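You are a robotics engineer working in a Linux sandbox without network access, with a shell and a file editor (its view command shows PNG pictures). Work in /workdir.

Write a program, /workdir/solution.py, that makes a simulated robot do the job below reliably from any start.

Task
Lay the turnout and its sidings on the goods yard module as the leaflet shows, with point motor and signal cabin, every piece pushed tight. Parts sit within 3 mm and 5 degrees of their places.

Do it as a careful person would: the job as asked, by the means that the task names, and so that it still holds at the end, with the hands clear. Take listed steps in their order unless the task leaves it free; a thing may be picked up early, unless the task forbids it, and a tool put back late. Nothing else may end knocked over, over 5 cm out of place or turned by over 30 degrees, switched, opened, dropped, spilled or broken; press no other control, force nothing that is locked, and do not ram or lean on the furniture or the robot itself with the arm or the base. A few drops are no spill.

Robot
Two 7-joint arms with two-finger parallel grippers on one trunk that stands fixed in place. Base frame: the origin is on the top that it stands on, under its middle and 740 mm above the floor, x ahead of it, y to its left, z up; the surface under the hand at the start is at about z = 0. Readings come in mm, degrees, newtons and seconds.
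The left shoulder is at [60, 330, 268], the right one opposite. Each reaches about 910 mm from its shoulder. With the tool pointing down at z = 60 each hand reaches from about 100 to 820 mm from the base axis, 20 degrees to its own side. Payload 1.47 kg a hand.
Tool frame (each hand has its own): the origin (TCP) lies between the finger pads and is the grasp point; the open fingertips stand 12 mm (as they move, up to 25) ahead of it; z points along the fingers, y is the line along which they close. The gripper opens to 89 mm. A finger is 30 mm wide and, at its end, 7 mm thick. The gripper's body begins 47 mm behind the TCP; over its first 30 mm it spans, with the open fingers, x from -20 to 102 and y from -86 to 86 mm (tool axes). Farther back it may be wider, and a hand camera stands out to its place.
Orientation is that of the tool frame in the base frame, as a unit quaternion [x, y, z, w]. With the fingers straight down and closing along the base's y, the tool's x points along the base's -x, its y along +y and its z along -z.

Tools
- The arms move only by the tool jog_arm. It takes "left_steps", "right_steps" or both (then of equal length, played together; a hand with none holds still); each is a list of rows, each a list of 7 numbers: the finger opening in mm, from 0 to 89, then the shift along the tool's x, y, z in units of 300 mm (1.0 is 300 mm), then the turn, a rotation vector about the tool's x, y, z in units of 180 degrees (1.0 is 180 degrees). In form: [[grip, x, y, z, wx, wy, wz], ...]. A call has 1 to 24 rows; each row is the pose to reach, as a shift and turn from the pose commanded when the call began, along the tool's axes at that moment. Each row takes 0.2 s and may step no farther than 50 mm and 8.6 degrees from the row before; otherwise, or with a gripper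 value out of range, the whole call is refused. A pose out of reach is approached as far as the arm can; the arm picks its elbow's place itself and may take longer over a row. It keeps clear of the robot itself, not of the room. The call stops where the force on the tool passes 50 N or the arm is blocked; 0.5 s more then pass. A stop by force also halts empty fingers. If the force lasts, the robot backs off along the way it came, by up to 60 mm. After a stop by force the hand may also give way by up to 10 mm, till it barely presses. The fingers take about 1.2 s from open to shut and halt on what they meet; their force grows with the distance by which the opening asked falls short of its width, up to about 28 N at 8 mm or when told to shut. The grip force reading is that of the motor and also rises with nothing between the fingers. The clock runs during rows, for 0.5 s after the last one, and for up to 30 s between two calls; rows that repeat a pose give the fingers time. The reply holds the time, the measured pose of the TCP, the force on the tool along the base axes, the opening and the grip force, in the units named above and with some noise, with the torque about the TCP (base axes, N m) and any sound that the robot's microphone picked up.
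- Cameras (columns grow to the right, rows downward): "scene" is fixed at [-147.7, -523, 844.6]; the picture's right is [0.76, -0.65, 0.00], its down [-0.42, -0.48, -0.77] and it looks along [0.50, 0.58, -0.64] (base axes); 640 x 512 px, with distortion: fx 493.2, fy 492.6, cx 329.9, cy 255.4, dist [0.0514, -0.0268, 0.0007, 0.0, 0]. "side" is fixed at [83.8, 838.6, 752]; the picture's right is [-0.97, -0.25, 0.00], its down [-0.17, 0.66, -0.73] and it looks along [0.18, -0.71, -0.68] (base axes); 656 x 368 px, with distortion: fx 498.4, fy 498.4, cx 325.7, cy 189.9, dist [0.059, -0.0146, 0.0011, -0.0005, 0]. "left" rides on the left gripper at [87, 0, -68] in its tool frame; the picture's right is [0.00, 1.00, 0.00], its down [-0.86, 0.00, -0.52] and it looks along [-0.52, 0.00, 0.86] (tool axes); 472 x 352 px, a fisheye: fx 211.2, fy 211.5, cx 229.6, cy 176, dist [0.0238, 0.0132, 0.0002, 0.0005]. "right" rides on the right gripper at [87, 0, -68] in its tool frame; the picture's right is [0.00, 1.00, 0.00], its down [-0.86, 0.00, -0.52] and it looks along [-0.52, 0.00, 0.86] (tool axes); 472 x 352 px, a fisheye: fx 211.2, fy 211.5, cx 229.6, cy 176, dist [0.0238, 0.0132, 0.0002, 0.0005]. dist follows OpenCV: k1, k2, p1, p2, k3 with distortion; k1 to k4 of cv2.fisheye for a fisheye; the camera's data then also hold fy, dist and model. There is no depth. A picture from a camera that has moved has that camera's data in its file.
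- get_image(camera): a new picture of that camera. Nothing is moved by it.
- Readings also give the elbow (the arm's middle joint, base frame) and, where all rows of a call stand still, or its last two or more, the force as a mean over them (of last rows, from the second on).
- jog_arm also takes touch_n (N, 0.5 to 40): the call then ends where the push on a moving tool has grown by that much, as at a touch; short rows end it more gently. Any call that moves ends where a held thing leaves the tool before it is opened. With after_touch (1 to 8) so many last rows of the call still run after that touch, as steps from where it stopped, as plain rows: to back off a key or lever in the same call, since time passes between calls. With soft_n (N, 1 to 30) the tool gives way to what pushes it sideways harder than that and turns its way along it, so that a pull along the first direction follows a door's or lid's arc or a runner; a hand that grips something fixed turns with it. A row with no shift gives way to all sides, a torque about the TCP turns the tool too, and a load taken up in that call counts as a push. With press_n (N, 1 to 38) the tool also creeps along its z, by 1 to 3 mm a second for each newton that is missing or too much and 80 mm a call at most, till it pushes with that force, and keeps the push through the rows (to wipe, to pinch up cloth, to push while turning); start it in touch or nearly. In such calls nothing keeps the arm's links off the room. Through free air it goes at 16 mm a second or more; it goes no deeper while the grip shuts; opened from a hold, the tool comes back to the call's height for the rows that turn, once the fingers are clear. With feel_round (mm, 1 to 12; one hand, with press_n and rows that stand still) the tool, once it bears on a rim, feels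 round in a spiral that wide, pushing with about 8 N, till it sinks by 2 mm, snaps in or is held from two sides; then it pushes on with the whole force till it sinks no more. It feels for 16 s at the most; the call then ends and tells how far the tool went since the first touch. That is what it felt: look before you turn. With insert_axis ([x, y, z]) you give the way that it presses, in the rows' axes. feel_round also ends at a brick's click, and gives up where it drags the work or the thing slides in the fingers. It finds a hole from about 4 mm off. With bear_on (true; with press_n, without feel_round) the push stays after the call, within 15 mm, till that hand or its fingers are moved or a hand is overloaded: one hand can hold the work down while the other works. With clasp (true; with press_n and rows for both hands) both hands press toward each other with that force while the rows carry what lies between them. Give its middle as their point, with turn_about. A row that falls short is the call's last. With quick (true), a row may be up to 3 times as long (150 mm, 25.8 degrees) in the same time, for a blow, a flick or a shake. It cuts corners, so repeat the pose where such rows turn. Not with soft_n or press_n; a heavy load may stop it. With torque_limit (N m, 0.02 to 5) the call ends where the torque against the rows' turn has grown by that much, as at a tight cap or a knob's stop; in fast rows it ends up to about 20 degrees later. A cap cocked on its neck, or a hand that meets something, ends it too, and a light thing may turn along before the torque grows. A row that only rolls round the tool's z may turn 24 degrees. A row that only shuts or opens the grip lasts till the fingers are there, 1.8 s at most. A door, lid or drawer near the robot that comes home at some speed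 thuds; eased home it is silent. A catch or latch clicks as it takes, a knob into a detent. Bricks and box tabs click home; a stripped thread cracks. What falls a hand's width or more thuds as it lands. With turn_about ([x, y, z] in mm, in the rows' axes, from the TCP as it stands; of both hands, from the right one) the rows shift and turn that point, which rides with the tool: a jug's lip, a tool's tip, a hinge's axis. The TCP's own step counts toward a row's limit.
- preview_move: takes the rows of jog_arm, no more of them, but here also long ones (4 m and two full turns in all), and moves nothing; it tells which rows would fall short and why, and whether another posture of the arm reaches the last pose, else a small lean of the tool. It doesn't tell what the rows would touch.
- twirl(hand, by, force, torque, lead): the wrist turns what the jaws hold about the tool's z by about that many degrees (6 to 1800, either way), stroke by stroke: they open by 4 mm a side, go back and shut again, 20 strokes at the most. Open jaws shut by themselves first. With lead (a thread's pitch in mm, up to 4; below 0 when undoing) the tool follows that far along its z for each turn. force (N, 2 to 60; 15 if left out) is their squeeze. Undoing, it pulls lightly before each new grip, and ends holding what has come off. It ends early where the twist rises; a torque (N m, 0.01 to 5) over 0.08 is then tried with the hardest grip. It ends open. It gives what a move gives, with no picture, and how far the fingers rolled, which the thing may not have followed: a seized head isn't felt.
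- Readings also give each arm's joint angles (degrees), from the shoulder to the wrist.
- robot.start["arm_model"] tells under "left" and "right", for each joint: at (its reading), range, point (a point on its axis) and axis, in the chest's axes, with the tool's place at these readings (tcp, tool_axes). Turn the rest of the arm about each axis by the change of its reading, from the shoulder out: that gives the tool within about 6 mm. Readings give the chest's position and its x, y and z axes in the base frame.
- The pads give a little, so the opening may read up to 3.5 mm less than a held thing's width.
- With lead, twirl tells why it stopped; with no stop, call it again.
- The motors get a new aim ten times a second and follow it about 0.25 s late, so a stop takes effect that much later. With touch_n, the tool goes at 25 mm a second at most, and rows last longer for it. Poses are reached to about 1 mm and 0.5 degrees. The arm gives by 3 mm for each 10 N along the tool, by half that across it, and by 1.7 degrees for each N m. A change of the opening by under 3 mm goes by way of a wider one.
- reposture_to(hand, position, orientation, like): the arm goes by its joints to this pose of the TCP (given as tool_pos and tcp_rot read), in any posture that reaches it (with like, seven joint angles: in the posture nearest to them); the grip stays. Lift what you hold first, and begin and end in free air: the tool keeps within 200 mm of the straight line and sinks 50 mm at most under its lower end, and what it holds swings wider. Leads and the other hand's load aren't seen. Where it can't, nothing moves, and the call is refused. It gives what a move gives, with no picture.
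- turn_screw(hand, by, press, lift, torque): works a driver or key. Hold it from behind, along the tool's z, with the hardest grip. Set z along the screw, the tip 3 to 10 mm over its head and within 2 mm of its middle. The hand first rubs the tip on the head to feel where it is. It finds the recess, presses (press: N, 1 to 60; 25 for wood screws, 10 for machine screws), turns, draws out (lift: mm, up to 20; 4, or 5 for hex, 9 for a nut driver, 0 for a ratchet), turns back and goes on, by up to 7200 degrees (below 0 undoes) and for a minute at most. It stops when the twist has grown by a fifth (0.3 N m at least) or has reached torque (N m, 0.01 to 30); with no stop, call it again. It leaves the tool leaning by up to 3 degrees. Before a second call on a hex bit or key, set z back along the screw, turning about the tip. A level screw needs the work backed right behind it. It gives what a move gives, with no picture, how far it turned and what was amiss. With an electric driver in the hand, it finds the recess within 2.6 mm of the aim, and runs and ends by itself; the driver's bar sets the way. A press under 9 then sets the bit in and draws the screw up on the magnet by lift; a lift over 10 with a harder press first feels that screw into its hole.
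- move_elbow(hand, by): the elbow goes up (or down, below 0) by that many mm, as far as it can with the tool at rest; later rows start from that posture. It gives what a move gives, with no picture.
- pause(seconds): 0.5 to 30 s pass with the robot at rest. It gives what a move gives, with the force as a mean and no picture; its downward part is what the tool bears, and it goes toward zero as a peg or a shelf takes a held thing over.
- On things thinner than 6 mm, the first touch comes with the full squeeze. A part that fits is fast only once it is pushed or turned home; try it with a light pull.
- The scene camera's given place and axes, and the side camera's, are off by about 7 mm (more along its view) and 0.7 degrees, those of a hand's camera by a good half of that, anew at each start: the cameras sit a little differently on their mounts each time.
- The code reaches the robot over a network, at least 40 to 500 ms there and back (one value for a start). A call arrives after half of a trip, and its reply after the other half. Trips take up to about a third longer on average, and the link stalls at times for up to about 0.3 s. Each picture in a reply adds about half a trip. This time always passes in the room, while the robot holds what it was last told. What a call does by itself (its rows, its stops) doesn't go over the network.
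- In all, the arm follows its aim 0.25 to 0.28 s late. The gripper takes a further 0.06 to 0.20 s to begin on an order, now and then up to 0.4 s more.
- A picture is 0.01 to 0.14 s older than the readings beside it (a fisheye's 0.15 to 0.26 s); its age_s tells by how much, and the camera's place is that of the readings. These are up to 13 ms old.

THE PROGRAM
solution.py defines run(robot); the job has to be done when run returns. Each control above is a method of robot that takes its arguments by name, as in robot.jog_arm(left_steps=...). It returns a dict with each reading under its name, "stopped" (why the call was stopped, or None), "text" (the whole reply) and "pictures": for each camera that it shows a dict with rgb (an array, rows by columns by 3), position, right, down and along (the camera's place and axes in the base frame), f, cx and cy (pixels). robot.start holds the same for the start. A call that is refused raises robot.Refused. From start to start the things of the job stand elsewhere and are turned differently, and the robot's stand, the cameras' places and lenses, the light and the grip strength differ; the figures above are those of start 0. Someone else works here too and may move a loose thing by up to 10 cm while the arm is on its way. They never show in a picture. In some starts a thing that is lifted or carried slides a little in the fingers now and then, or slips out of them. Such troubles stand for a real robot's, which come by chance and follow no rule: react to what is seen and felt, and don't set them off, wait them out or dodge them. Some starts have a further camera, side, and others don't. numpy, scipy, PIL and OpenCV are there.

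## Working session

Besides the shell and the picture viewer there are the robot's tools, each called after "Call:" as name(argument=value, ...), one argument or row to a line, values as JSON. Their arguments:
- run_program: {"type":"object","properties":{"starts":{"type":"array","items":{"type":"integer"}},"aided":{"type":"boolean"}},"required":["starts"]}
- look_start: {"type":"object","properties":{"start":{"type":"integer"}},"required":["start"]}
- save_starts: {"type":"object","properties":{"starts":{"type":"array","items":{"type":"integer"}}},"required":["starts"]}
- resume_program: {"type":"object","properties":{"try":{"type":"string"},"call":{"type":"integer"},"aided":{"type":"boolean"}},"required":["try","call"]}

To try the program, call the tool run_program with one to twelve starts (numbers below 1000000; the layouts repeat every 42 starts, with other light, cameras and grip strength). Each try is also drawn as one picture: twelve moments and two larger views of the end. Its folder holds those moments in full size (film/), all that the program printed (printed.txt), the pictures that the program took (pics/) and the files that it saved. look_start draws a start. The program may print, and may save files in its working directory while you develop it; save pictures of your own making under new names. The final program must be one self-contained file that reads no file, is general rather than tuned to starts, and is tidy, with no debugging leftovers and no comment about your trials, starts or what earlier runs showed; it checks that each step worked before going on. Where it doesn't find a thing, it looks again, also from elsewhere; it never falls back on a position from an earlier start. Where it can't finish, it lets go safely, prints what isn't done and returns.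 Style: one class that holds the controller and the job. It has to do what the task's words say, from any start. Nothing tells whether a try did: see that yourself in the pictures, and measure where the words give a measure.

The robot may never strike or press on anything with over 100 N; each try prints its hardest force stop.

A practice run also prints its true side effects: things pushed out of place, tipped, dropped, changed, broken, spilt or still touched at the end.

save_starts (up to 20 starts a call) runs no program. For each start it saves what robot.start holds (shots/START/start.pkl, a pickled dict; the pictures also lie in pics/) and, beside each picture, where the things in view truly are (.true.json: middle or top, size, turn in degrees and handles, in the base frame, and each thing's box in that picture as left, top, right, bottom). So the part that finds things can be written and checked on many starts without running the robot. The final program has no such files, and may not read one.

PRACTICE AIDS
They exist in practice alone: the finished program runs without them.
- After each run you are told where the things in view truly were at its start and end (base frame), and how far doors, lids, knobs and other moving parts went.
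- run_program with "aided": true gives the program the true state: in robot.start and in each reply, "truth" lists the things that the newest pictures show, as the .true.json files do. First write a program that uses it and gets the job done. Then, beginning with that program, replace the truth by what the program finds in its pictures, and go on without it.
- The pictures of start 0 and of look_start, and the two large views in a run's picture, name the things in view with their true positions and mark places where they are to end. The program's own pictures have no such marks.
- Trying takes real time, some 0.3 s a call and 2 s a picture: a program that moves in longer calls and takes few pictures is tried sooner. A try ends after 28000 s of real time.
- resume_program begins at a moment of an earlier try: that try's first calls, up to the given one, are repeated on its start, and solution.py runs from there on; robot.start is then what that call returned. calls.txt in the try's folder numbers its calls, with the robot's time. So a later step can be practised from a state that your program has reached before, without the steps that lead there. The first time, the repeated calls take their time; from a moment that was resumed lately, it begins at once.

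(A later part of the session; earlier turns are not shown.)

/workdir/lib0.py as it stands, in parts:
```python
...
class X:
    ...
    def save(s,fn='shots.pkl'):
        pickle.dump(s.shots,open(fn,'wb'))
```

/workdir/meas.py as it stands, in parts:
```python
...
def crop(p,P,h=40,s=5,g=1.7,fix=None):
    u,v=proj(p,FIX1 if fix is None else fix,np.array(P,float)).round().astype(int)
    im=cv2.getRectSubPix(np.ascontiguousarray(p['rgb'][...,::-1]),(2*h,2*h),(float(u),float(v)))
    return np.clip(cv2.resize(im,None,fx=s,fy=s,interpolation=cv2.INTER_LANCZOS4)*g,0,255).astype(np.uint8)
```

```bash
cd /workdir && cat src/g_job.py
```

```text
    # ---------------------------------------------------------------- the job

    def place_of(self, part):
        return self.board @ pose_of((*PLACES[part.name], BOARD[2]))

    def survey(self, attempt):
        """Views of the whole work top, from somewhere else with each attempt."""
        self.set_fingers(89)
        x, z = ((290, 300), (250, 270), (330, 280))[attempt % 3]
        views = self.look_from([((x, y, z), -90) for y in np.linspace(720, -60, 7)])
        if len(views) < 4:
            raise Trouble('the work top could not be surveyed')
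        return views

    def find_module(self):
        """Finds the board, and gives the survey in which it was found."""
        for attempt in range(3):
            self.board = None
            self.map_room()
            views = self.survey(attempt)
            self.find_table_tint(views)
            if not self.find_board(views):
                continue
            self.map_room()
            stands = [(apply(self.board, (0, y, 220))[0], yaw) for y, yaw in BOARD_STANDS]
            if self.calibrate(views + self.look_from(stands)):
                self.parts['stub'].pose = self.board @ pose_of(STUB)
                self.parts['stub'].seated = True
                return views
        raise Trouble('the board was not found')

    def free_spots(self, part):
        """Places on the table or the board with room all round for the part, nearest first."""
        spots = grid(np.arange(-110, -260, -25), np.arange(-280, 281, 25), [0]).reshape(-1, 3)
        spots = np.vstack([spots, grid([0], (-100, -150, -200), [BOARD[2]]).reshape(-1, 3)])
        spots = apply(self.board, spots)
        spots = spots[length(spots[:, None] - self.posts).min(1) > 210]
        reach = length((part.coarse[:, :3] - part.middle)[:, :2]).max()
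        around = fill(((-45, -reach - 20, 5), (45, reach + 20, 5)), 8)
        spots = spots[self.clearance(pose_of(spots), around) > 1]
        return spots[np.argsort(length(spots - part.pose[:3, 3]))]

    def detour(self, part, grips, target):
        """The best grip for a way to the target by a free spot, upright there if possible."""
        spots, best = self.free_spots(part), None
        for rest, height in STOPOVERS:
            lying = raised(self.resting(part, rest), height)
            yaws = (0, 180) if part.long and rest != RESTS[3] else range(0, 360, 90)
            stops = [pose_of(spot, (0, 0, yaw)) @ lying
                     for spot in spots[::len(spots) // 5 + 1] for yaw in yaws]
            options = [self.choose_grip(grips, part.pose, stop, part.middle) for stop in stops]
            later_grips = self.carrying_grips(part, lying)
            righting = np.linalg.inv(lying) @ raised(self.resting(part), STOPOVERS[1][1])
            for grip in sorted(filter(None, options), key=lambda grip: grip.cost):
                if not best or grip.cost + 2 < best.cost:
                    goal = grip.target @ righting if any(rest) else target
                    later = self.choose_grip(later_grips, grip.target, goal, part.middle)
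                    grip.cost += later.cost if later else 40
                    best = min(best or grip, grip, key=lambda grip: grip.cost)
            if best and (best.cost < 40 or part.pose[2, 2] > 0.7):
                break
        return best

    def take(self, part, target):
        """Grasps the part so that it can go to the target, after moving it aside if need be."""
        for moves in range(4):
            self.map_heights(without=part)
            grips = self.carrying_grips(part, part.pose)
            grip = self.choose_grip(grips, part.pose, target, part.middle)
            aside = None
            if not grip or grip.cost > 6 and not moves:
                aside = self.detour(part, grips, target)
            if grip and (not aside or grip.cost < aside.cost):
                return self.grasp(grip)
            if aside:
                self.grasp(aside)
                self.set_down(aside.target)
                self.failures.append(aside.target @ aside.pose)
            else:
                self.drag(part, self.free_spots(part))
            self.examine(part, unsure=True)
        raise Trouble(f'found no grip on the {part.name}')

    def push_home(self, part):
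        """Slides a track piece that lies short of its place onto the one before it."""
        place, snaps = self.place_of(part), self.snaps
        slope = BRANCH_SLOPE if part.name == 'curve' else 0
        forward = (place @ yawed(-np.degrees(np.arctan(slope))))[:3, :3]

        def shifted(across, along):
            return pose_of(forward @ (across, along, 0)) @ place @ self.held.pose

        def offset():
            return (self.tool() - shifted(0, 0))[:3, 3] @ forward

        def push(across, start):
            self.move(shifted(across, start), step=4, touch_n=10)
            self.move(shifted(across, 12), step=1, touch_n=10)

        self.map_heights(without=part)
        grip = self.choose_grip(self.pushing_grips(part), part.pose, place, np.array([0, -24, 0]))
        if not grip:
            raise Trouble(f'found no grip for pushing the {part.name}')
        self.grasp(grip)
        clear, entered = -PIN_LENGTH - 4, -PIN_LENGTH / 2
        if self.snaps == snaps:
            push(0, max(offset()[1], clear))
        for across in (1.5, -1.5, 3, -3):
            if self.snaps == snaps and not part.snapped and offset()[1] < entered:
                push(across, clear)
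        if offset()[1] > entered:
            if abs(offset()[0]) > 1:
                self.move(shifted(0, offset()[1] + 0.7), step=1)
            if self.snaps == snaps and not part.snapped:
                self.move(shifted(0, offset()[1] + 10), step=0.5, touch_n=15)
        self.release(place)
        return self.snaps > snaps

    def lay_track(self, part):
        """Sets a track piece down short of its place, and pushes it home from there."""
        slope = BRANCH_SLOPE if part.name == 'curve' else 0
        run_up = self.place_of(part) @ pose_of((-slope * RUN_UP, -RUN_UP, 0))
        miss = np.linalg.inv(run_up) @ part.pose
        (across, along, _), turn = miss[:3, 3], length(turn_of(miss))
        if abs(across - slope * along) > 6 or not -20 < along < RUN_UP + 4 or turn > 8:
            self.take(part, run_up)
            self.set_down(run_up)
        return self.push_home(part) or part.snapped

    def peg_down(self, part):
        """Presses the motor or the cabin onto its pegs, or else sets it down beside them."""
        place = self.place_of(part)
        self.take(part, place)
        self.bring_over(place)
        snaps, pops, pose = self.snaps, self.pops, place @ self.held.pose
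        self.move(raised(pose, 9), step=4, touch_n=3)
        self.move(raised(pose, -7), step=1, touch_n=10)
        if self.snaps == snaps:
            self.act('jog_arm', left_steps=[[self.opening, 0, 0, 0, 0, 0, 0]] * 2, press_n=15,
                     feel_round=4, insert_axis=(-self.aim[2, :3]).tolist())
            self.aim = self.tool()
        if self.snaps == snaps:
            self.held.pose = np.linalg.inv(raised(place, 2)) @ self.tool()
            self.set_down(place @ pose_of((0, -55, 0)))
            return False
        self.move(raised(self.aim, -1.5), step=1)
        self.release(place)
        return self.snaps - snaps > self.pops - pops

    def examine(self, part, unsure):
        """Looks at the part from both sides, to tell just how it lies."""
        views = [self.look_at(part, side) for side in (-1, 1)]
        if unsure:
            self.find_rest(part, views)
        self.sight(part, views, flips=(0, 180))
        if np.mean([self.crowding(view, part, part.pose) for view in views]) > 0.45:
            raise Trouble(f'something else was taken for the {part.name}')

    def offset_of(self, part):
        """How far the part's middle is from its place, across and along the board, and its turn."""
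        miss = np.linalg.inv(self.place_of(part)) @ part.pose
        return np.abs([*(apply(miss, part.middle)[0] - part.middle)[:2], length(turn_of(miss))])

    def fit(self, part, unsure):
        """Does one step of the leaflet, and checks it by ear and by eye."""
        self.examine(part, unsure or part.perched or part.pose[2, 2] < 0.9)
        if not unsure and any(map(self.has_gone, self.parts.values())):
            raise Trouble('a part has been moved')
        part.snapped = self.lay_track(part) if part.name in TRACK_LENGTH else self.peg_down(part)
        self.sight(part, [self.look()])
        if not part.snapped or (self.offset_of(part) > (3, 6, 4)).any():
            raise Trouble(f'the {part.name} did not snap into its place')
        part.pose, part.seated = self.place_of(part), True

    def persist(self, part):
        """Fits the part; after any trouble it lets go, looks anew and tries again."""
        for attempt in range(ATTEMPTS):
            try:
                if attempt:
                    self.let_go()
                    self.find_parts(self.survey(attempt))
                if part.pose is None:
                    raise Trouble(f'the {part.name} was not found')
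                return self.fit(part, unsure=attempt > 0)
            except Trouble as trouble:
                print(f'Looking again: {trouble}.')
        raise Trouble(f'the {part.name} could not be fitted')

    def open_joints(self):
        """How many joints were heard to pop open and have not snapped shut since."""
        return max(sum(part.snapped for part in self.parts.values()) - self.snaps + self.pops, 0)

    def close_joints(self):
        """Pushes the laid track home piece by piece, till each joint that popped is shut again."""
        for part in 2 * list(self.parts.values()):
            if self.open_joints() and part.snapped and part.name in TRACK_LENGTH:
                try:
                    self.sight(part, [self.look_at(part, -1)])
                    self.push_home(part)
                except Trouble as trouble:
                    print(f'Passing on: {trouble}.')
                    self.let_go()
                part.pose = self.place_of(part)

    def inspect(self, tolerance):
        """Looks at both ends of the track and at the pegged parts, and unseats what is off."""
        for part in map(self.parts.get, LAST_CHECKS):
            try:
                self.examine(part, unsure=False)
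                across = tolerance if part.name in TRACK_LENGTH else 3
                part.seated = (self.offset_of(part) < (across, 3, 5)).all()
            except Trouble:
                part.seated = False

    def build(self):
        """Takes the leaflet's steps in order, and goes over them till all is right."""
        self.reposture('right', pose_of((260, -300, 540)) @ pointing(-90, 0), PARKED)
        self.find_parts(self.find_module())
        for tolerance in (1.8, 2.4, 3):
            for part in self.parts.values():
                if not part.seated:
                    self.persist(part)
                    self.close_joints()
            self.inspect(tolerance)
            if all(part.seated for part in self.parts.values()):
                return

    def run(self):
        try:
            self.build()
        except Trouble as trouble:
            print(f'Giving up: {trouble}.')
        self.let_go()
        missing = [name for name in PLACES if not self.parts[name].seated]
        missing += ['a joint that popped open'] * self.open_joints()
        print(f'Not done: {", ".join(missing)}.' if missing else 'The goods yard is laid.')
```

```bash
cd /workdir && python -c "
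from PIL import Image
fs=['07_454s','08_643s','09_796s','10_931s']
W=Image.new('RGB',(1600,1200))
for i,f in enumerate(fs):
    im=Image.open(f'runs/044_start37/film/{f}.png').crop((130,40,530,340)).resize((800,600),Image.LANCZOS)
    W.paste(im,((i%2)*800,(i//2)*600))
W.save('chk37_frames.png')
"; sed -n '285,564p' runs/044_start37/calls.txt | awk '{printf "%s:%s:%s ", $1,$2,substr($4,1,3)}'
```

```text
285:505.9:jog 286:506.9:jog 287:509.1:jog 288:513.9:jog 289:515.2:jog 290:516.3:jog 291:519.8:rep 292:521.0:pau 293:521.2:get 294:523.6:rep 295:524.8:pau 296:525.0:get 297:543.9:jog 298:550.4:rep 299:551.6:pau 300:551.8:get 301:553.3:jog 302:556.8:jog 303:558.3:jog 304:559.5:jog 305:560.5:jog 306:565.5:jog 307:566.8:jog 308:567.9:jog 309:569.2:rep 310:570.5:pau 311:570.7:get 312:572.8:rep 313:574.0:pau 314:574.2:get 315:592.2:jog 316:596.1:rep 317:597.3:pau 318:597.5:get 319:598.9:jog 320:602.5:jog 321:604.0:jog 322:605.2:jog 323:606.1:jog 324:611.2:jog 325:612.5:jog 326:613.9:jog 327:618.3:rep 328:619.5:pau 329:619.7:get 330:622.4:rep 331:623.6:pau 332:623.9:get 333:643.5:jog 334:644.9:rep 335:646.1:pau 336:646.4:get 337:647.8:jog 338:651.3:jog 339:652.8:jog 340:654.0:jog 341:655.0:jog 342:659.9:jog 343:661.3:jog 344:662.6:jog 345:664.0:rep 346:665.2:pau 347:665.5:get 348:667.6:rep 349:668.8:pau 350:669.0:get 351:673.4:pau 352:674.5:jog 353:675.9:jog 354:677.0:jog 355:678.5:jog 356:682.5:rep 357:683.7:pau 358:683.9:get 359:685.5:rep 360:686.7:pau 361:686.9:get 362:688.6:rep 363:689.8:pau 364:690.0:get 365:691.8:rep 366:693.0:pau 367:693.2:get 368:695.6:rep 369:696.8:pau 370:697.0:get 371:698.6:rep 372:699.9:pau 373:700.1:get 374:702.3:rep 375:703.5:pau 376:703.7:get 377:710.4:rep 378:711.6:pau 379:711.8:get 380:714.3:rep 381:715.5:pau 382:715.7:get 383:735.7:jog 384:742.3:rep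 385:743.5:pau 386:743.7:get 387:745.1:jog 388:748.7:jog 389:750.0:jog 390:751.0:jog 391:754.0:jog 392:758.8:jog 393:760.2:jog 394:761.3:jog 395:762.9:rep 396:764.1:pau 397:764.3:get 398:768.0:rep 399:769.2:pau 400:769.4:get 401:787.0:jog 402:789.9:rep 403:791.1:pau 404:791.3:get 405:792.8:jog 406:796.3:jog 407:797.8:jog 408:798.9:jog 409:801.4:jog 410:806.1:jog 411:807.5:jog 412:808.6:jog 413:809.9:rep 414:811.1:pau 415:811.3:get 416:814.4:rep 417:815.6:pau 418:815.8:get 419:833.4:jog 420:835.9:rep 421:837.2:pau 422:837.4:get 423:838.8:jog 424:842.3:jog 425:843.9:jog 426:845.2:jog 427:846.1:jog 428:851.1:jog 429:852.5:jog 430:853.8:jog 431:855.5:rep 432:856.8:pau 433:857.0:get 434:858.8:rep 435:860.0:pau 436:860.2:get 437:879.0:jog 438:883.0:rep 439:884.2:pau 440:884.4:get 441:885.8:jog 442:889.4:jog 443:890.9:jog 444:892.1:jog 445:893.0:jog 446:898.1:jog 447:899.4:jog 448:900.5:jog 449:901.8:rep 450:903.0:pau 451:903.2:get 452:905.9:rep 453:907.1:pau 454:907.3:get 455:911.6:pau 456:912.7:jog 457:913.6:jog 458:914.7:jog 459:916.2:jog 460:918.1:rep 461:919.3:pau 462:919.5:get 463:920.9:rep 464:922.1:pau 465:922.3:get 466:923.9:rep 467:925.1:pau 468:925.3:get 469:926.9:rep 470:928.1:pau 471:928.4:get 472:930.6:rep 473:931.8:pau 474:932.0:get 475:933.5:rep 476:934.7:pau 477:934.9:get 478:936.5:rep 479:937.7:pau 480:937.9:get 481:943.7:rep 482:944.9:pau 483:945.1:get 484:947.0:rep 485:948.2:pau 486:948.4:get 487:953.1:jog 488:957.5:rep 489:958.8:pau 490:959.0:get 491:960.4:jog 492:963.9:jog 493:965.5:jog 494:966.6:jog 495:970.7:jog 496:974.9:jog 497:979.0:jog 498:983.1:jog 499:984.1:jog 500:985.6:jog 501:988.3:jog 502:990.9:jog 503:992.0:jog 504:993.8:jog 505:994.9:jog 506:996.1:pau 507:996.3:get 508:998.6:rep 509:999.8:pau 510:1000.0:get 511:1005.1:rep 512:1006.3:pau 513:1006.5:get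 514:1010.5:jog 515:1012.9:rep 516:1014.1:pau 517:1014.4:get 518:1015.9:jog 519:1019.4:jog 520:1021.0:jog 521:1023.1:jog 522:1027.1:jog 523:1030.8:jog 524:1034.5:jog 525:1036.1:jog 526:1039.9:jog 527:1041.0:jog 528:1042.7:jog 529:1043.9:jog 530:1045.2:pau 531:1045.4:get 532:1048.5:rep 533:1049.7:pau 534:1049.9:get 535:1051.1:jog 536:1053.6:rep 537:1054.5:jog 538:1055.7:pau 539:1055.9:get 540:1057.8:jog 541:1060.4:rep 542:1061.3:jog 543:1062.5:pau 544:1062.7:get 545:1064.8:rep 546:1066.0:pau 547:1066.2:get 548:1068.1:jog 549:1070.0:rep 550:1070.9:jog 551:1072.1:pau 552:1072.3:get 553:1075.3:rep 554:1076.5:pau 555:1076.7:get 556:1079.5:rep 557:1080.7:pau 558:1080.9:get 559:1083.3:rep 560:1084.5:pau 561:1084.7:get 562:1087.2:pau 563:1089.2:jog 564:1090.1:jog 
```

View /workdir/chk37_frames.png

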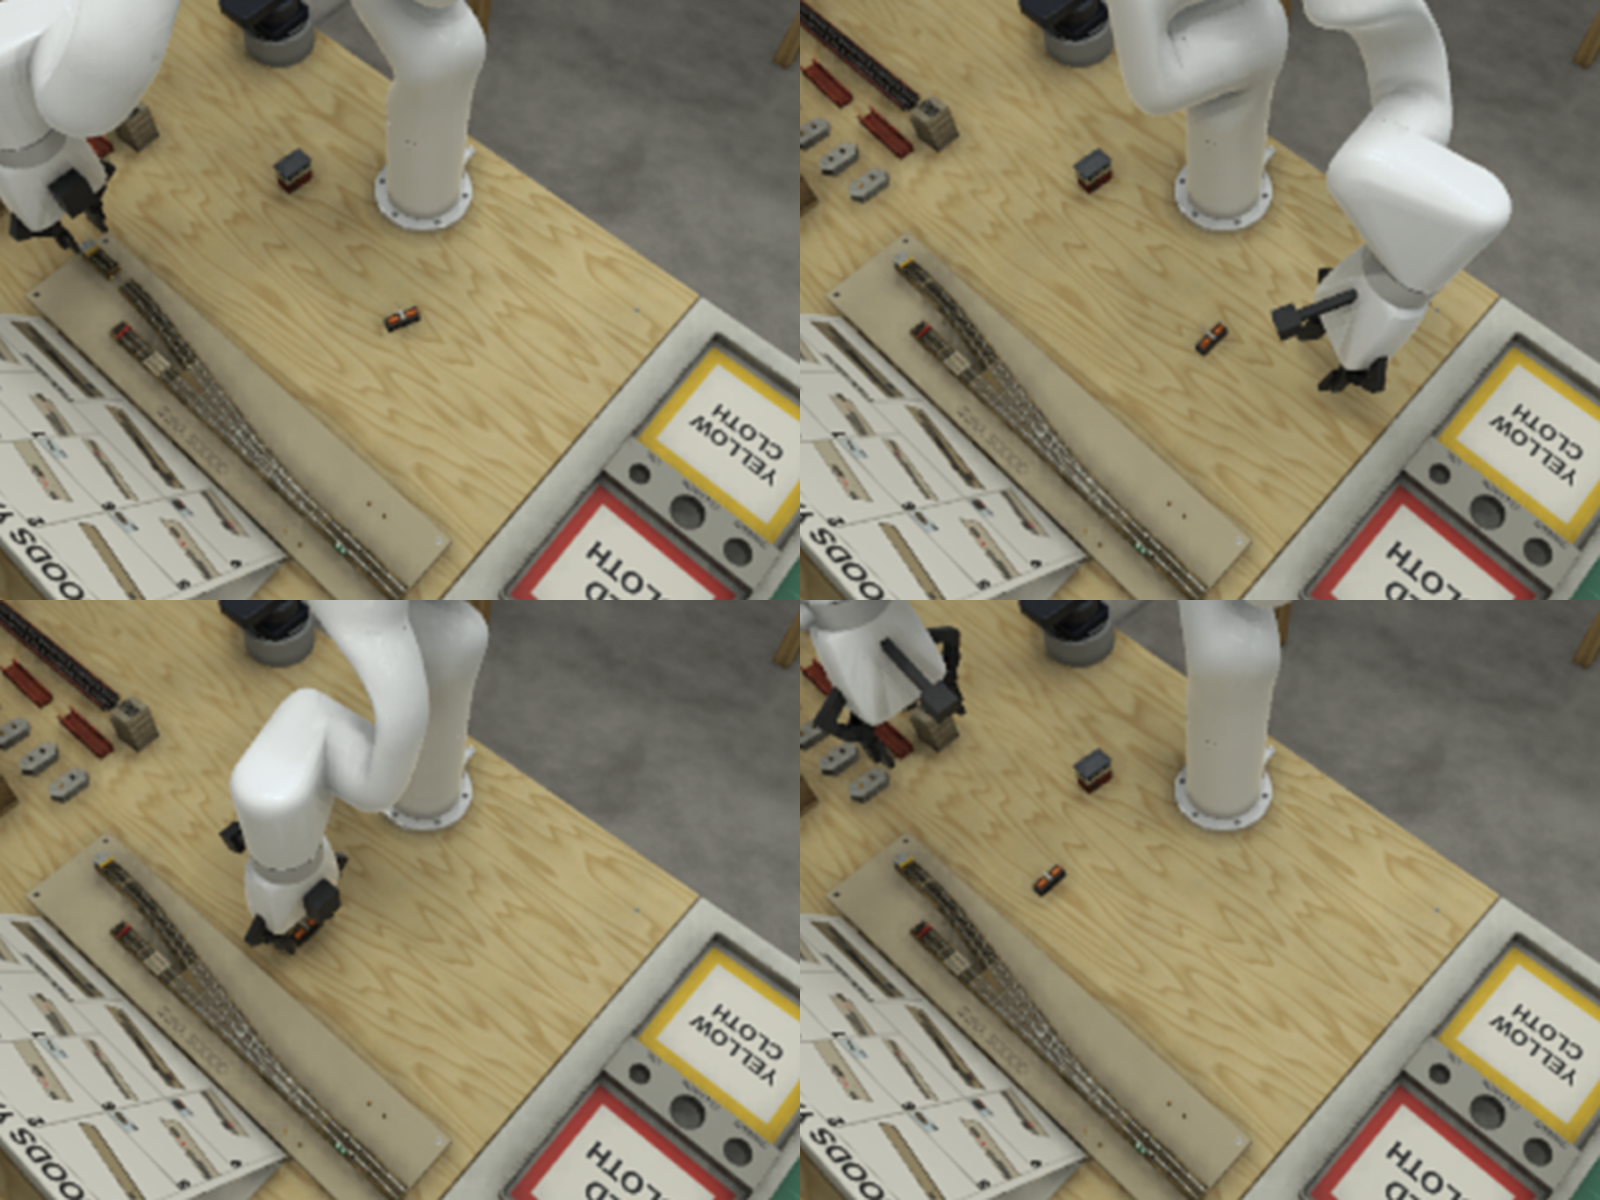

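```bash
cd /workdir && cat src/f_hold.py
```

```text
    # ---------------------------------------------------------------- holding the parts

    def grip_at(self, part, tips, lean, shallow):
        """The grip with the fingertips at this pose in the part's frame, or None if it is poor."""
        points = apply(np.linalg.inv(tips), part.medium[:, :3])
        x, y, z = points.T
        between = y[(abs(x) < 17) & (z < 1)]
        at_palm = (z < -62) & (x > -45) & (x < 112)
        if len(between) == 0 or not 12 < np.ptp(between) < 78 or at_palm.any():
            return None
        on_pads = (abs(x) < 14) & (z < -1) & (z > -36)
        sides = [points[on_pads & (abs(y - edge) < 0.8)] for edge in (between.min(), between.max())]
        if min(map(len, sides)) < 2:
            return None
        centres = np.array([side.mean(0) for side in sides])
        contact = min(length(np.ptp(side, axis=0)) for side in sides)
        if contact < 11 or abs(centres[0, 0] - centres[1, 0]) > contact / 2:
            return None
        width = np.ptp(between)
        pose = tips @ pose_of((0, between.min() + width / 2, -self.fingertip(width)))
        return SimpleNamespace(part=part, pose=pose, width=width,
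                               centre=apply(tips, centres.mean(0))[0],
                               weakness=30 / contact + abs(lean) / 40 + shallow ** 2 / 23)

    def grips_along(self, part, pose, stations, floors):
        """Grips at frames on the ground under the part, with each lean and height of the tips."""
        grips = []
        for station, lean, floor in itertools.product(stations, LEANS, floors):
            tips = raised(station @ pointing(0, lean), floor + 15 * abs(np.sin(np.radians(lean))))
            grips.append(self.grip_at(part, np.linalg.inv(pose) @ tips, lean, floor - min(floors)))
        return [grip for grip in grips if grip]

    def carrying_grips(self, part, pose):
        """Ways to hold the part as it lies; they are tilted with it if it leans on something."""
        tilt = np.cross(upward(pose), (0, 0, 1))
        level = pose_of(turn=np.degrees(tilt / np.sinc(np.arcsin(length(tilt)) / np.pi))) @ pose
        points, middle = apply(level, part.medium[:, :3]), apply(level, part.middle)[0]
        x, y, _ = min(level[:3, :3].T, key=lambda axis: abs(axis[2]))
        step, bends = (8, np.linspace(0, BRANCH_SLOPE, 3)) if part.long else (4, [0])
        stations, under = [], pose_of((*middle[:2], points[:, 2].min()))
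        for quarter, bend in itertools.product(range(4), bends):
            heading = yawed(np.degrees(np.arctan2(y, x) - bend * level[2, 2]) + 90 * quarter)
            run = (points - middle) @ heading[:3, 0]
            stations += [under @ heading @ pose_of((along, 0, 0))
                         for along in step * np.arange(run.min() // step, run.max() // step + 2)]
        floors = np.maximum(TIP_HEIGHTS, np.ptp(points[:, 2]) - (28, 28, 18))
        grips = self.grips_along(part, level, stations, set(floors))
        return grips if level[2, 2] > 0.5 else grips + self.carrying_grips(part, np.eye(4))

    def pushing_grips(self, part):
        """Grips that lie square across a track piece."""
        stations = []
        for run in range(16, 48 if part.name == 'turnout' else TRACK_LENGTH[part.name] - 8, 8):
            before, middle, after = self.track_middle(part.name, run + np.array([-1, 0, 1]))
            heading = np.degrees(np.arctan((after - before) / 2)) if part.name == 'curve' else 0
            stations += [part.pose @ pose_of((middle, -run, 0), (0, 0, heading + turn))
                         for turn in (-90, 90)]
        return self.grips_along(part, part.pose, stations, TIP_HEIGHTS[:2])

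    def choose_grip(self, grips, source, target, spot):
        """The best grip that suits its part in both poses, near a spot on it; or None."""
        options = []
        for grip in grips:
            poses = np.array([source, target]) @ grip.pose
            if poses[:, 2, 2].max() > -0.2:
                continue
            outline = self.outline(grip.width + 5)
            room = self.clearance(poses, outline).min()
            if room:
                berth = length(apply(poses, outline)[..., None, :2] - self.posts[:, :2]).min()
                room = np.clip(np.searchsorted(MARGINS, berth - POST_BERTH), 1, room)
                cramped = (3, 1, 0.2, 0)[room - 1] + 2 * max(POST_BERTH - berth, 0)
                failed = sum(distance(pose, other) < 15
                             for pose in poses for other in self.failures)
                off = length((grip.centre - spot)[:2]) / (25 if grip.part.long else 6)
                options.append(SimpleNamespace(
                    **vars(grip), target=target, gap=grip.width + (5, 6, 9, 14)[room - 1],
                    poses=np.concatenate([poses, raised(poses, [HOVER, 22])]),
                    cost=grip.weakness + cramped + off + 2 * failed))
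        options = sorted(options, key=lambda grip: grip.cost)[:200]
        if not options:
            return None
        joints, awkward = self.postures(np.concatenate([grip.poses for grip in options]))
        for grip, rows, costs in zip(options, joints.reshape(-1, 4, 7), awkward.reshape(-1, 4)):
            grip.joints = rows[0]
            grip.cost += costs.sum() / 2 + abs(rows[0] - rows[1]).max() / 200
        best = SimpleNamespace(cost=np.inf)
        for grip in sorted(options, key=lambda grip: grip.cost):
            if grip.cost < best.cost and distance(source, target) > 2 * RUN_UP:
                outline = self.outline(grip.width, grip)
                route = next(self.routes(grip.poses[0], grip.joints, grip.poses[3], outline), None)
                grip.cost += max(route.floor - 55, 0) / 30 if route else np.inf
            best = min(best, grip, key=lambda grip: grip.cost)
        return best if best.cost < np.inf else None

    def open_for(self, grip):
        """Opens the fingers for the grip's part, and all the way if that stands up tall."""
        self.set_fingers(89 if grip.part.long and abs(grip.part.pose[2, 1]) > 0.7 else grip.gap)

    def grasp(self, grip):
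        """Takes hold of a part after a last look at it."""
        part = grip.part
        self.map_heights()
        self.failures.append(part.pose @ grip.pose)
        self.open_for(grip)
        if not self.travel(pose_of(HOVER * upward(part.pose)) @ part.pose @ grip.pose):
            raise Trouble(f'found no way to the {part.name}')
        view, before, earlier = self.look(), part.pose, self.close_views
        self.sight(part, [view])
        if earlier and distance(before, part.pose) < 4:
            self.sight(part, earlier + [view])
        pose = part.pose @ grip.pose
        self.move(pose_of(40 * upward(part.pose)) @ pose)
        if not self.move(pose, step=3, touch_n=4):
            raise Trouble(f'the fingers did not get down to the {part.name}')
        self.set_fingers(grip.width - 10)
        if abs(self.readings['left_opening'] - grip.width + 1) > 4:
            raise Trouble(f'the fingers did not close on the {part.name} as expected')
        self.failures.pop()
        miss = np.linalg.inv(pose) @ self.tool()
        grip.pose = grip.pose @ pose_of(miss[:3, 3] * (1, 0, 1), turn_of(miss) * (0, 1, 0))
        self.held, grip.opening = grip, self.readings['left_opening']
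        self.map_heights(without=part)

    def release(self, target):
        """Opens the fingers and lifts them clear of the part, which then rests at the target."""
        grip, self.held = self.held, None
        miss = self.tool()[:3, 3] - (target @ grip.pose)[:3, 3]
        grip.part.pose = grip.part.last_seen = pose_of(miss * (1, 1, 0)) @ target
        self.close_views, grip.part.perched = [], False
        self.open_for(grip)
        self.move(raised(self.aim, HOVER))
        self.map_heights()

    def bring_over(self, target):
        """Carries the held part to a little above the target."""
        pose = target @ self.held.pose
        if not (self.glide(raised(pose, 22)) or self.travel(raised(pose, 22))):
            self.failures.append(pose)
            raise Trouble(f'found no way to carry the {self.held.part.name}')

    def set_down(self, target):
        self.bring_over(target)
        self.move(raised(target @ self.held.pose, -4), step=1.2, touch_n=3)
        self.release(target)

    def drag(self, part, spots):
        """Presses the shut fingertips on top of the part and draws it towards a free spot."""
        points, middle = apply(part.pose, part.medium[:, :3]), apply(part.pose, part.middle)[0]
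        pulls = yawed(np.arange(0, 360, 30))[:, :3, 0] * 36
        room = self.clearance(raised(pose_of(np.linspace(pulls / 4, pulls, 4)), 4), points)
        rest_of_way = length((middle + pulls)[:, None] - spots).min(1, initial=1000)
        pull = pulls[((room.sum(0) + 20 * room.all(0)) * 10 - rest_of_way).argmax()]
        top = points[length(points[:, :2] - middle[:2]) < 15, 2].max() + self.fingertip(0)
        starts = pose_of((*middle[:2], top)) @ pointing(np.arange(0, 360, 15), 0)
        poses = np.array([starts, pose_of(pull) @ starts])
        cost = self.postures(poses.reshape(-1, 4, 4))[1].reshape(2, -1).sum(0)
        cost[self.clearance(poses, self.outline(0)).min(0) == 0] = np.inf
        self.map_heights()
        self.set_fingers(0)
        start = starts[cost.argmin()]
        if cost.min() == np.inf or not self.travel(raised(start, 20)):
            raise Trouble(f'found no grip on the {part.name}')
        self.move(raised(start, -10), step=1.5, touch_n=3)
        self.move(pose_of(pull) @ self.aim, step=2, press_n=6)
        self.aim = self.tool()
        self.move(raised(self.aim, HOVER))
        part.pose = part.last_seen = pose_of(pull) @ part.pose
        self.map_heights()

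    def let_go(self):
        """Lowers what is in the fingers till it touches, opens them and draws the hand clear."""
        self.held = None
        self.act('pause', seconds=1)
        if self.readings['left_opening'] > self.opening + 3:
            lowest = apply(self.aim, self.outline(self.readings['left_opening']))[:, 2].min()
            self.move(raised(self.aim, -lowest), step=2, touch_n=3)
        self.set_fingers(self.readings['left_opening'] + 5)
        self.move(raised(self.aim, np.clip(130 - self.aim[2, 3], 0, 2 * HOVER)))
        self.move(pose_of((np.clip(230 - self.aim[0, 3], 0, 2 * HOVER), 0, 0)) @ self.aim)
```

```bash
cd /workdir && cat src/e_arm.py; cat src/dev.py; cat build.py; cat mock.py
```

```text
    # ---------------------------------------------------------------- reach and clearance

    def forward(self, joints):
        """Tool poses for rows of joint angles, with each joint's point and axis."""
        turns = pose_of(turn=self.arm.axes * (joints - self.arm.at)[..., None])
        turns[..., :3, 3] = self.arm.points - apply(turns, self.arm.points[:, None])[..., 0, :]
        chain = np.stack(list(itertools.accumulate(np.swapaxes(turns, 0, 1), np.matmul)), 1)
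        return (chain[:, -1] @ self.arm.tool, apply(chain, self.arm.points[:, None])[..., 0, :],
                (chain[..., :3, :3] @ self.arm.axes[..., None])[..., 0])

    def solve(self, poses, joints, reserve=3):
        """Joint angles near the given ones that reach the poses, and how awkward they are."""
        low, high = self.arm.range.T
        joints = np.broadcast_to(joints, (len(poses), 7)).astype(float)
        tool, _, axes = self.forward(joints)
        roll = np.linalg.inv(tool) @ poses
        joints[:, 6] += np.sign(axes[0, 6] @ tool[0, :3, 2]) * np.degrees(
            np.arctan2(roll[:, 1, 0] - roll[:, 0, 1], roll[:, 0, 0] + roll[:, 1, 1]))
        for _ in range(14):
            tool, points, axes = self.forward(joints)
            turn = np.radians(turn_of(poses @ np.linalg.inv(tool)))
            miss = np.c_[(poses - tool)[:, :3, 3], 300 * turn]
            slopes = np.concatenate([np.cross(axes, tool[:, None, :3, 3] - points), 300 * axes], 2)
            damped = np.swapaxes(slopes, 1, 2) @ slopes + 100 * np.eye(6)
            step = np.degrees(slopes @ np.linalg.solve(damped, miss[..., None]))[..., 0]
            joints += step / np.maximum(abs(step).max(1, keepdims=True) / 25, 1)
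            joints[:, :6] = np.clip(joints, low, high)[:, :6]
        joints[:, 6] = (joints[:, 6] + 180) % 360 - 180
        slack = np.minimum(joints - low, high - joints)
        straight_wrist = np.clip(1 - joints[:, 5] / 20, 0, 1)
        awkward = ((joints[:, 2] / 70) ** 2 + (joints[:, 4] / 80) ** 2 + 3 * straight_wrist ** 2
                   + (np.maximum(1 - slack / (20, 20, 20, 10, 20, 20, 25), 0) ** 2).sum(1) * 4)
        return joints, np.where((length(miss) < 0.5) & (slack.min(1) >= reserve), awkward, np.inf)

    def all_postures(self, poses):
        """Joint angles for each pose from several places of the elbow, the least awkward first."""
        x, y, _ = (apply(poses, [0, 0, -250])[:, 0] - self.arm.points[0]).T
        bearing = self.arm.axes[0, 2] * np.degrees(np.arctan2(y, x))
        seeds = np.array([(-swing, -10 - abs(swing) / 2, swing, 140, 0, 50, 0)
                          for swing in (0, 25, -25, 50, -50)])
        seeds = seeds + np.multiply.outer(bearing, np.eye(7)[:1])
        joints, awkward = self.solve(poses.repeat(5, 0), seeds.reshape(-1, 7))
        order = awkward.reshape(-1, 5).argsort(1) + 5 * np.arange(len(poses))[:, None]
        return joints[order], awkward[order]

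    def postures(self, poses):
        joints, awkward = self.all_postures(poses)
        return joints[:, 0], awkward[:, 0]

    @staticmethod
    def cells_of(points):
        cells = np.clip(points[..., :2] - MAP_CORNER, 0, MAP_SIZE - 1).astype(int)
        return cells[..., 0], cells[..., 1]

    def map_room(self):
        """Heights of all but the parts; leaflet and bottles get all the room they may take."""
        x, y = np.ix_(*map(np.arange, MAP_CORNER + 0.5, MAP_CORNER + MAP_SIZE))
        if self.board is None:
            room = self.ground = np.full(MAP_SIZE, 120, np.uint8)
        else:
            across, along = (a * x + b * y + c for a, b, _, c in np.linalg.inv(self.board)[:2])
            self.ground = np.uint8(BOARD[2] * ((abs(across) < BOARD[0]) & (abs(along) < BOARD[1])))
            room = np.maximum(self.ground, 2 * (across - BOARD[0] - 5))
            room = np.maximum(room, 100 * (along > BOARD[1] + 60))
        if self.clutter is not None:
            clutter = np.zeros(MAP_SIZE, np.uint8)
            clutter[self.cells_of(self.clutter)] = CLUTTER_HEIGHT
            room = np.maximum(room, cv2.dilate(clutter, disc(4)))
        for post, radius in zip(self.posts, (POST_RADIUS, POST_RADIUS, IDLE_ARM_RADIUS)):
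            room = np.maximum(room, 255 * (np.hypot(x - post[0], y - post[1]) < radius))
        self.room = np.uint8(np.minimum(room, 255))
        self.map_heights()

    def with_parts(self, heights, without):
        """A height map with the known parts, but for one, added to it."""
        heights, points = heights.copy(), self.others(without)
        np.maximum.at(heights, self.cells_of(points), np.uint8(np.maximum(points[:, 2] + 0.5, 0)))
        return heights

    def map_heights(self, without=None):
        """Adds the parts to the room's heights, and widens these by each of the margins."""
        heights = self.with_parts(self.room, without)
        self.heights = np.dstack([cv2.dilate(heights, disc(margin)) for margin in MARGINS])

    def outline(self, opening, load=None):
        """Points all over the hand, and over the part in a grip, in the tool's frame."""
        boxes = self.finger_boxes(opening) + HAND_BOXES
        points = [fill(box, step) for box, step in zip(boxes, [4] * 4 + [8] * 4 + [12, 12, 20])]
        if load:
            points.append(apply(np.linalg.inv(load.pose), load.part.medium[::3, :3]))
        return np.vstack(points)

    def clearance(self, poses, outline):
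        """For each pose, the number of margins that the outline keeps."""
        points = apply(poses, outline)
        above = np.minimum(points[..., 2:] - 1, 254) > self.heights[self.cells_of(points)]
        return above.all(-2).sum(-1)

    def routes(self, start, joints, goal, outline):
        """Safe and low ways to the goal: first the direct one, then wider round the posts.

        A way leads straight up and out, by the joints to the goal's side, then in and down.
        """
        floors = np.arange(25, 300, 15)
        ends = np.array([raised(pose, np.maximum(floors - apply(pose, outline)[:, 2].min(), 0))
                         for pose in (start, goal)])
        needed = max(self.clearance(ends[:, -1], outline).min(), 1)
        (best, *others), awkward = (rows[0] for rows in self.all_postures(goal[None]))
        others = [other for other, cost in zip(others, awkward[1:])
                  if cost < awkward[0] + 2 and abs(other - best).max() > 90]
        bows = ((0, 0), (60, 0), (120, 1), (60, 5))
        for (out, lowest), posture in itertools.product(bows, [best, *others[:1]]):
            outward = pose_of(np.linspace(0, (out, 0, 0), out // 10 + 1))
            firsts, first_costs = self.solve(outward[-1] @ ends[0], joints, reserve=-5)
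            lasts, last_costs = self.solve(outward[-1] @ ends[1], posture)
            for index in lowest + np.flatnonzero(np.isfinite(last_costs[lowest:])):
                up, over = ends[:, index]
                if np.isfinite(first_costs[index]) or distance(outward[-1] @ up, start) < 1:
                    swing = self.forward(np.linspace(firsts[index], lasts[index], 90))[0]
                    path = np.concatenate([outward @ up, swing, outward[::-1] @ over])
                    if self.clearance(raised(path, -CLEARANCE), outline).min() >= needed:
                        yield SimpleNamespace(leave=[up, outward[-1] @ up], joints=lasts[index],
                                              enter=[outward[-1] @ over, over, goal],
                                              floor=floors[index], path=path)
                        break

    # ---------------------------------------------------------------- moving the arm

    def tool(self):
        turn = Rotation.from_quat(self.readings['left_tcp_rot']).as_rotvec(degrees=True)
        return pose_of(self.readings['left_tool_pos'], turn)

    def listen(self, reply):
        """Counts the joints that were heard to snap shut or to pop open."""
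        sounds = ' '.join(line for line in reply['text'].splitlines() if line.startswith('heard'))
        self.snaps += sounds.count('snap')
        self.pops += sounds.count('pop')
        return reply

    def act(self, control, **arguments):
        """Calls one of the robot's controls, and tells whether that call ran to its end."""
        try:
            self.readings = self.listen(getattr(self.robot, control)(**arguments))
        except self.robot.Refused:
            return False
        if self.held and self.readings['left_opening'] < self.held.opening - 3:
            grip, self.held, self.aim = self.held, None, self.tool()
            grip.part.pose = grip.part.last_seen = self.aim @ np.linalg.inv(grip.pose)
            raise Trouble(f'the {grip.part.name} slipped out of the fingers')
        return not self.readings['stopped'] and 'out of reach' not in self.readings['text']

    def arrive(self, pose):
        """Takes a pose as the commanded one if the tool is there, and tells whether it is."""
        there = distance(self.tool(), pose) <= 6
        self.aim = pose if there else self.tool()
        return there

    def move(self, pose, step=30, **options):
        """Goes to a pose in a straight line, and tells whether it got there."""
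        change = np.linalg.inv(self.aim) @ pose
        shift, turn = change[:3, 3], turn_of(change)
        if length(shift) + length(turn) < 0.05:
            return True
        count = min(int(max(length(shift) / step, length(turn) / 4)) + 1, 24)
        rows = np.outer(np.arange(1, count + 1) / count, [*shift / 300, *turn / 180]).tolist()
        if self.act('jog_arm', left_steps=[[self.opening, *row] for row in rows], **options):
            return self.arrive(pose)
        share = (np.linalg.inv(self.aim) @ self.tool())[:3, 3] @ shift / (shift @ shift + 1e-9)
        self.arrive(self.aim @ pose_of(share * shift, share * turn))
        return distance(self.tool(), pose) <= 2

    def set_fingers(self, opening):
        self.opening = float(np.clip(opening, 0, 89))
        self.act('jog_arm', left_steps=[[self.opening, 0, 0, 0, 0, 0, 0]])

    def reposture(self, hand, pose, joints):
        return self.act('reposture_to', hand=hand, position=pose[:3, 3].tolist(),
                        orientation=Rotation.from_matrix(pose[:3, :3]).as_quat().tolist(),
                        like=list(map(float, joints)))

    def travel(self, goal):
        """Goes up, over and down to a pose as low as is safe, and tells whether it got there."""
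        outline = self.outline(self.readings['left_opening'], self.held)
        for route in self.routes(self.aim, self.readings['left_joint angles'], goal, outline):
            if not all(map(self.move, route.leave)):
                return False
            if self.reposture('left', route.enter[0], route.joints):
                return self.arrive(route.enter[0]) and all(map(self.move, route.enter))
            if not (self.arrive(route.leave[1]) and self.move(route.leave[0])):
                return False
        return False

    def glide(self, goal):
        """Carries the held part to a pose just above what is under it, so it cannot fall far."""
        outline = self.outline(self.readings['left_opening'], self.held)
        route = next(self.routes(self.aim, self.readings['left_joint angles'], goal, outline), None)
        if not route:
            return False
        points, steps = apply(route.path, outline), np.linalg.inv(route.path[:-1]) @ route.path[1:]
        under = self.heights[self.cells_of(points)][..., -1]
        lifts = (under * (under < 255) - points[..., 2]).max(1) + CLEARANCE
        lifts[-1] = max(lifts[-1], goal[2, 3] - route.path[-1, 2, 3])
        run = np.r_[0, np.cumsum(np.maximum(length(steps[:, :3, 3]), 3 * length(turn_of(steps))))]
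        path = raised(route.path, (lifts - 0.7 * abs(run - run[:, None])).max(1))
        path = path[[*np.unique(run // 12, return_index=True)[1], -1]]
        joints = self.readings['left_joint angles']
        for pose in path:
            joints, awkward = self.solve(pose[None], joints)
            if awkward[0] > 6:
                return False
        if not self.move(path[0], step=15):
            return False
        for poses in np.array_split(path[1:], len(path) // 20 + 1):
            changes = np.linalg.inv(self.aim) @ poses
            rows = np.c_[changes[:, :3, 3] / 300, turn_of(changes) / 180].tolist()
            done = self.act('jog_arm', left_steps=[[self.opening, *row] for row in rows])
            if not self.arrive(poses[-1] if done else self.tool()) or not done:
                return False
        return self.move(goal, step=15)

    def look(self):
        self.act('pause', seconds=0.5)
        picture = self.listen(self.robot.get_image(camera='left'))['pictures']['left']
        return self.make_view(picture['rgb'], self.tool(), self.readings['left_opening'])

    def look_from(self, stands):
        """Views from those places of the camera, each with its yaw, that the arm can get to."""
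        to_tool = pose_of(-self.mount[:3, 3])
        poses = [pose_of(place) @ pointing(yaw, 10) @ to_tool for place, yaw in stands]
        return [self.look() for pose in poses if self.travel(pose)]

    def look_at(self, part, side):
        """A close view of the part, as nearly as may be from above one of its long sides."""
        points, middle = apply(part.pose, part.coarse[::4, :3]), apply(part.pose, part.middle)[0]
        slants = grid(*[np.linspace(-0.6, 0.6, 5)] * 2, [1]).reshape(-1, 3)
        eyes = middle + slants / length(slants)[:, None] * (215 if part.long else 175)
        tools = pointing(*grid(np.arange(0, 360, 30), (-20, 0, 20, 40)).reshape(-1, 2).T)
        poses = (pose_of(eyes)[:, None] @ tools @ pose_of(-self.mount[:3, 3])).reshape(-1, 4, 4)
        seen = apply(np.linalg.inv(poses @ self.mount), points)
        right, down, _ = np.moveaxis(seen, -1, 0) / length(seen)
        hidden = ((abs(right) > 0.7) | (down > 0.15) | (down < -0.66)).mean(1)
        across = min(part.pose[:3, :3:2].T, key=lambda axis: abs(axis[2]))
        wanted = (0.55 * side * across - slants)[:, :2]
        cramped = np.maximum(180 - poses[:, 0, 3], 0) / 50
        cost = 10 * hidden + 3 * length(wanted).repeat(len(tools)) + cramped
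        best = np.argsort(cost)[:400]
        hand = np.vstack([self.outline(opening)[::5] for opening in (25, 55, 89)])
        cost[best[self.clearance(raised(poses[best], -20), hand) < len(MARGINS)]] = np.inf
        best = best[np.argsort(cost[best])[:150]]
        joints, awkward = self.postures(poses[best])
        cost = cost[best] + awkward + abs(joints - self.readings['left_joint angles']).max(1) / 150
        for index in np.argsort(cost)[:min(8, np.isfinite(cost).sum())]:
            if self.travel(poses[best[index]]):
                return self.look()
        raise Trouble(f'found no place from which to look at the {part.name}')
import glob,sys,os
def source(extra=''):
    fs=sorted(glob.glob('/workdir/src/[a-y]_*.py'));t=open(fs[0]).read().replace('#COLOURS\n',open('/workdir/src/colours.txt').read())
    return t+open('/workdir/src/class.txt').read()+''.join(open(f).read() for f in fs[1:])+extra
def load():
    import types;m=types.ModuleType('yard');open('/workdir/yard.py','w').write(source());exec(compile(source(),'/workdir/yard.py','exec'),m.__dict__);return m
if __name__=='__main__':
    open('/workdir/solution.py','w').write(source(''.join(open(f).read() for f in sys.argv[1:])))
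# kinematic mock: planning only
from t4 import *
import random
class Mock(YardBuilder):
    def setj(s,j):
        T=s.forward(np.array([j],float))[0][0]
        s.readings=dict(s.readings);s.readings.update({'left_joint angles':list(j),'left_tool_pos':T[:3,3],'left_tcp_rot':Rot.from_matrix(T[:3,:3]).as_quat()})
    def act(s,c,**k):
        if c=='jog_arm' and 'press_n' not in k:
            last=np.eye(4)
            for r in k['left_steps']:
                D=pose_of(np.array(r[1:4])*300,np.array(r[4:])*180);d=np.linalg.inv(last)@D;last=D
                if length(d[:3,3])>50 or length(turn_of(d))>8.6: s.log.append('STEP %.0f %.1f'%(length(d[:3,3]),length(turn_of(d))))
                j,_=s.solve((s.aim@D)[None],s.readings['left_joint angles']);s.setj(j[0]);s.rows+=1
                if not np.isfinite(_[0]): s.log.append('lim%s'%j.round());return False
        return True
    rows=0
    def move(s,pose,step=30,**o):
        if o.get('touch_n')==10:
            s.snaps+=1
            if s.held.part.name in TRACK_LENGTH: pose=s.place_of(s.held.part)@s.held.pose
        j,c=s.solve(pose[None],s.readings['left_joint angles'])
        if distance(s.forward(j)[0][0],pose)>1: s.log.append('REACH %s %s %s'%(sys._getframe(1).f_code.co_name,pose[:3,3].round(),j.round()));return False
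        s.setj(j[0]);s.aim=pose;return True
    def reposture(s,h,pose,j):
        s.setj(j);s.high=max(s.high,pose[2,3] if s.held else 0);return True
    def travel(s,g):
        ok=super().travel(g)
        if not ok: s.log.append('noway %s from %s to %s'%(sys._getframe(1).f_code.co_name,s.aim[:3,3].round(),g[:3,3].round()))
        return ok
    def set_fingers(s,o):
        s.opening=o;s.readings=dict(s.readings,left_opening=max(o,s.w))
    def grasp(s,g):
        s.w=g.width;s.cost=max(s.cost,g.cost)
        if distance(g.target,s.place_of(g.part))>40:s.log.append('aside %s %.1f'%(g.part.name[:3],g.cost))
        try: super().grasp(g)
        finally: s.w=0
    def look(s): return None
    def sight(s,*a,**k): pass
    def find_rest(s,*a): pass
    def crowding(s,*a): return 0
    def has_gone(s,*a): return False
    def find_parts(s,*a): s.map_room()
    def fit(s,p,unsure):
        try: super().fit(p,unsure)
        except Trouble as t: s.log.append(str(t));raise
def scatter(b,rnd,n):
    for name in rnd.sample(list(PLACES),n):
        p=b.parts[name];old=p.pose;p.pose=None
        for _ in range(200):
            a=rnd.uniform(0,6.28);r=rnd.uniform(30,100);c=pose_of(apply(old,p.middle)[0])
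            q=pose_of((r*np.cos(a),r*np.sin(a),0))@c@yawed(rnd.uniform(-30,30))@np.linalg.inv(c)@old;P=apply(q,p.coarse[:,:3])
            if b.gap_to_parts(P).min()>12 and length(P[:,None,:2]-b.posts[:,:2]).min()>78 and P[:,0].max()<b.board[0,3]-70 and P[:,0].min()>70: old=q;break
        p.pose=old
    b.map_room()
if __name__=='__main__':
  import io,contextlib
  for s in map(int,sys.argv[1:]):
    b=offline(s%42);b.__class__=Mock;b.log=[];b.w=b.high=b.cost=0;t=time.time()
    if s>=42: scatter(b,random.Random(s),4)
    b.setj(b.readings['left_joint angles']);b.aim=b.tool();b.survey(0)
    try:
        with contextlib.redirect_stdout(io.StringIO()):
            for n in PLACES: b.persist(b.parts[n])
        b.inspect(2)
    except Trouble as e: b.log.append('FAIL '+str(e))
    print(s,'%.0fs rows %.0f cost %.1f'%(time.time()-t,b.rows,b.cost),*b.log,sep=' | ',flush=True)cat: src/dev.py: No such file or directory
```

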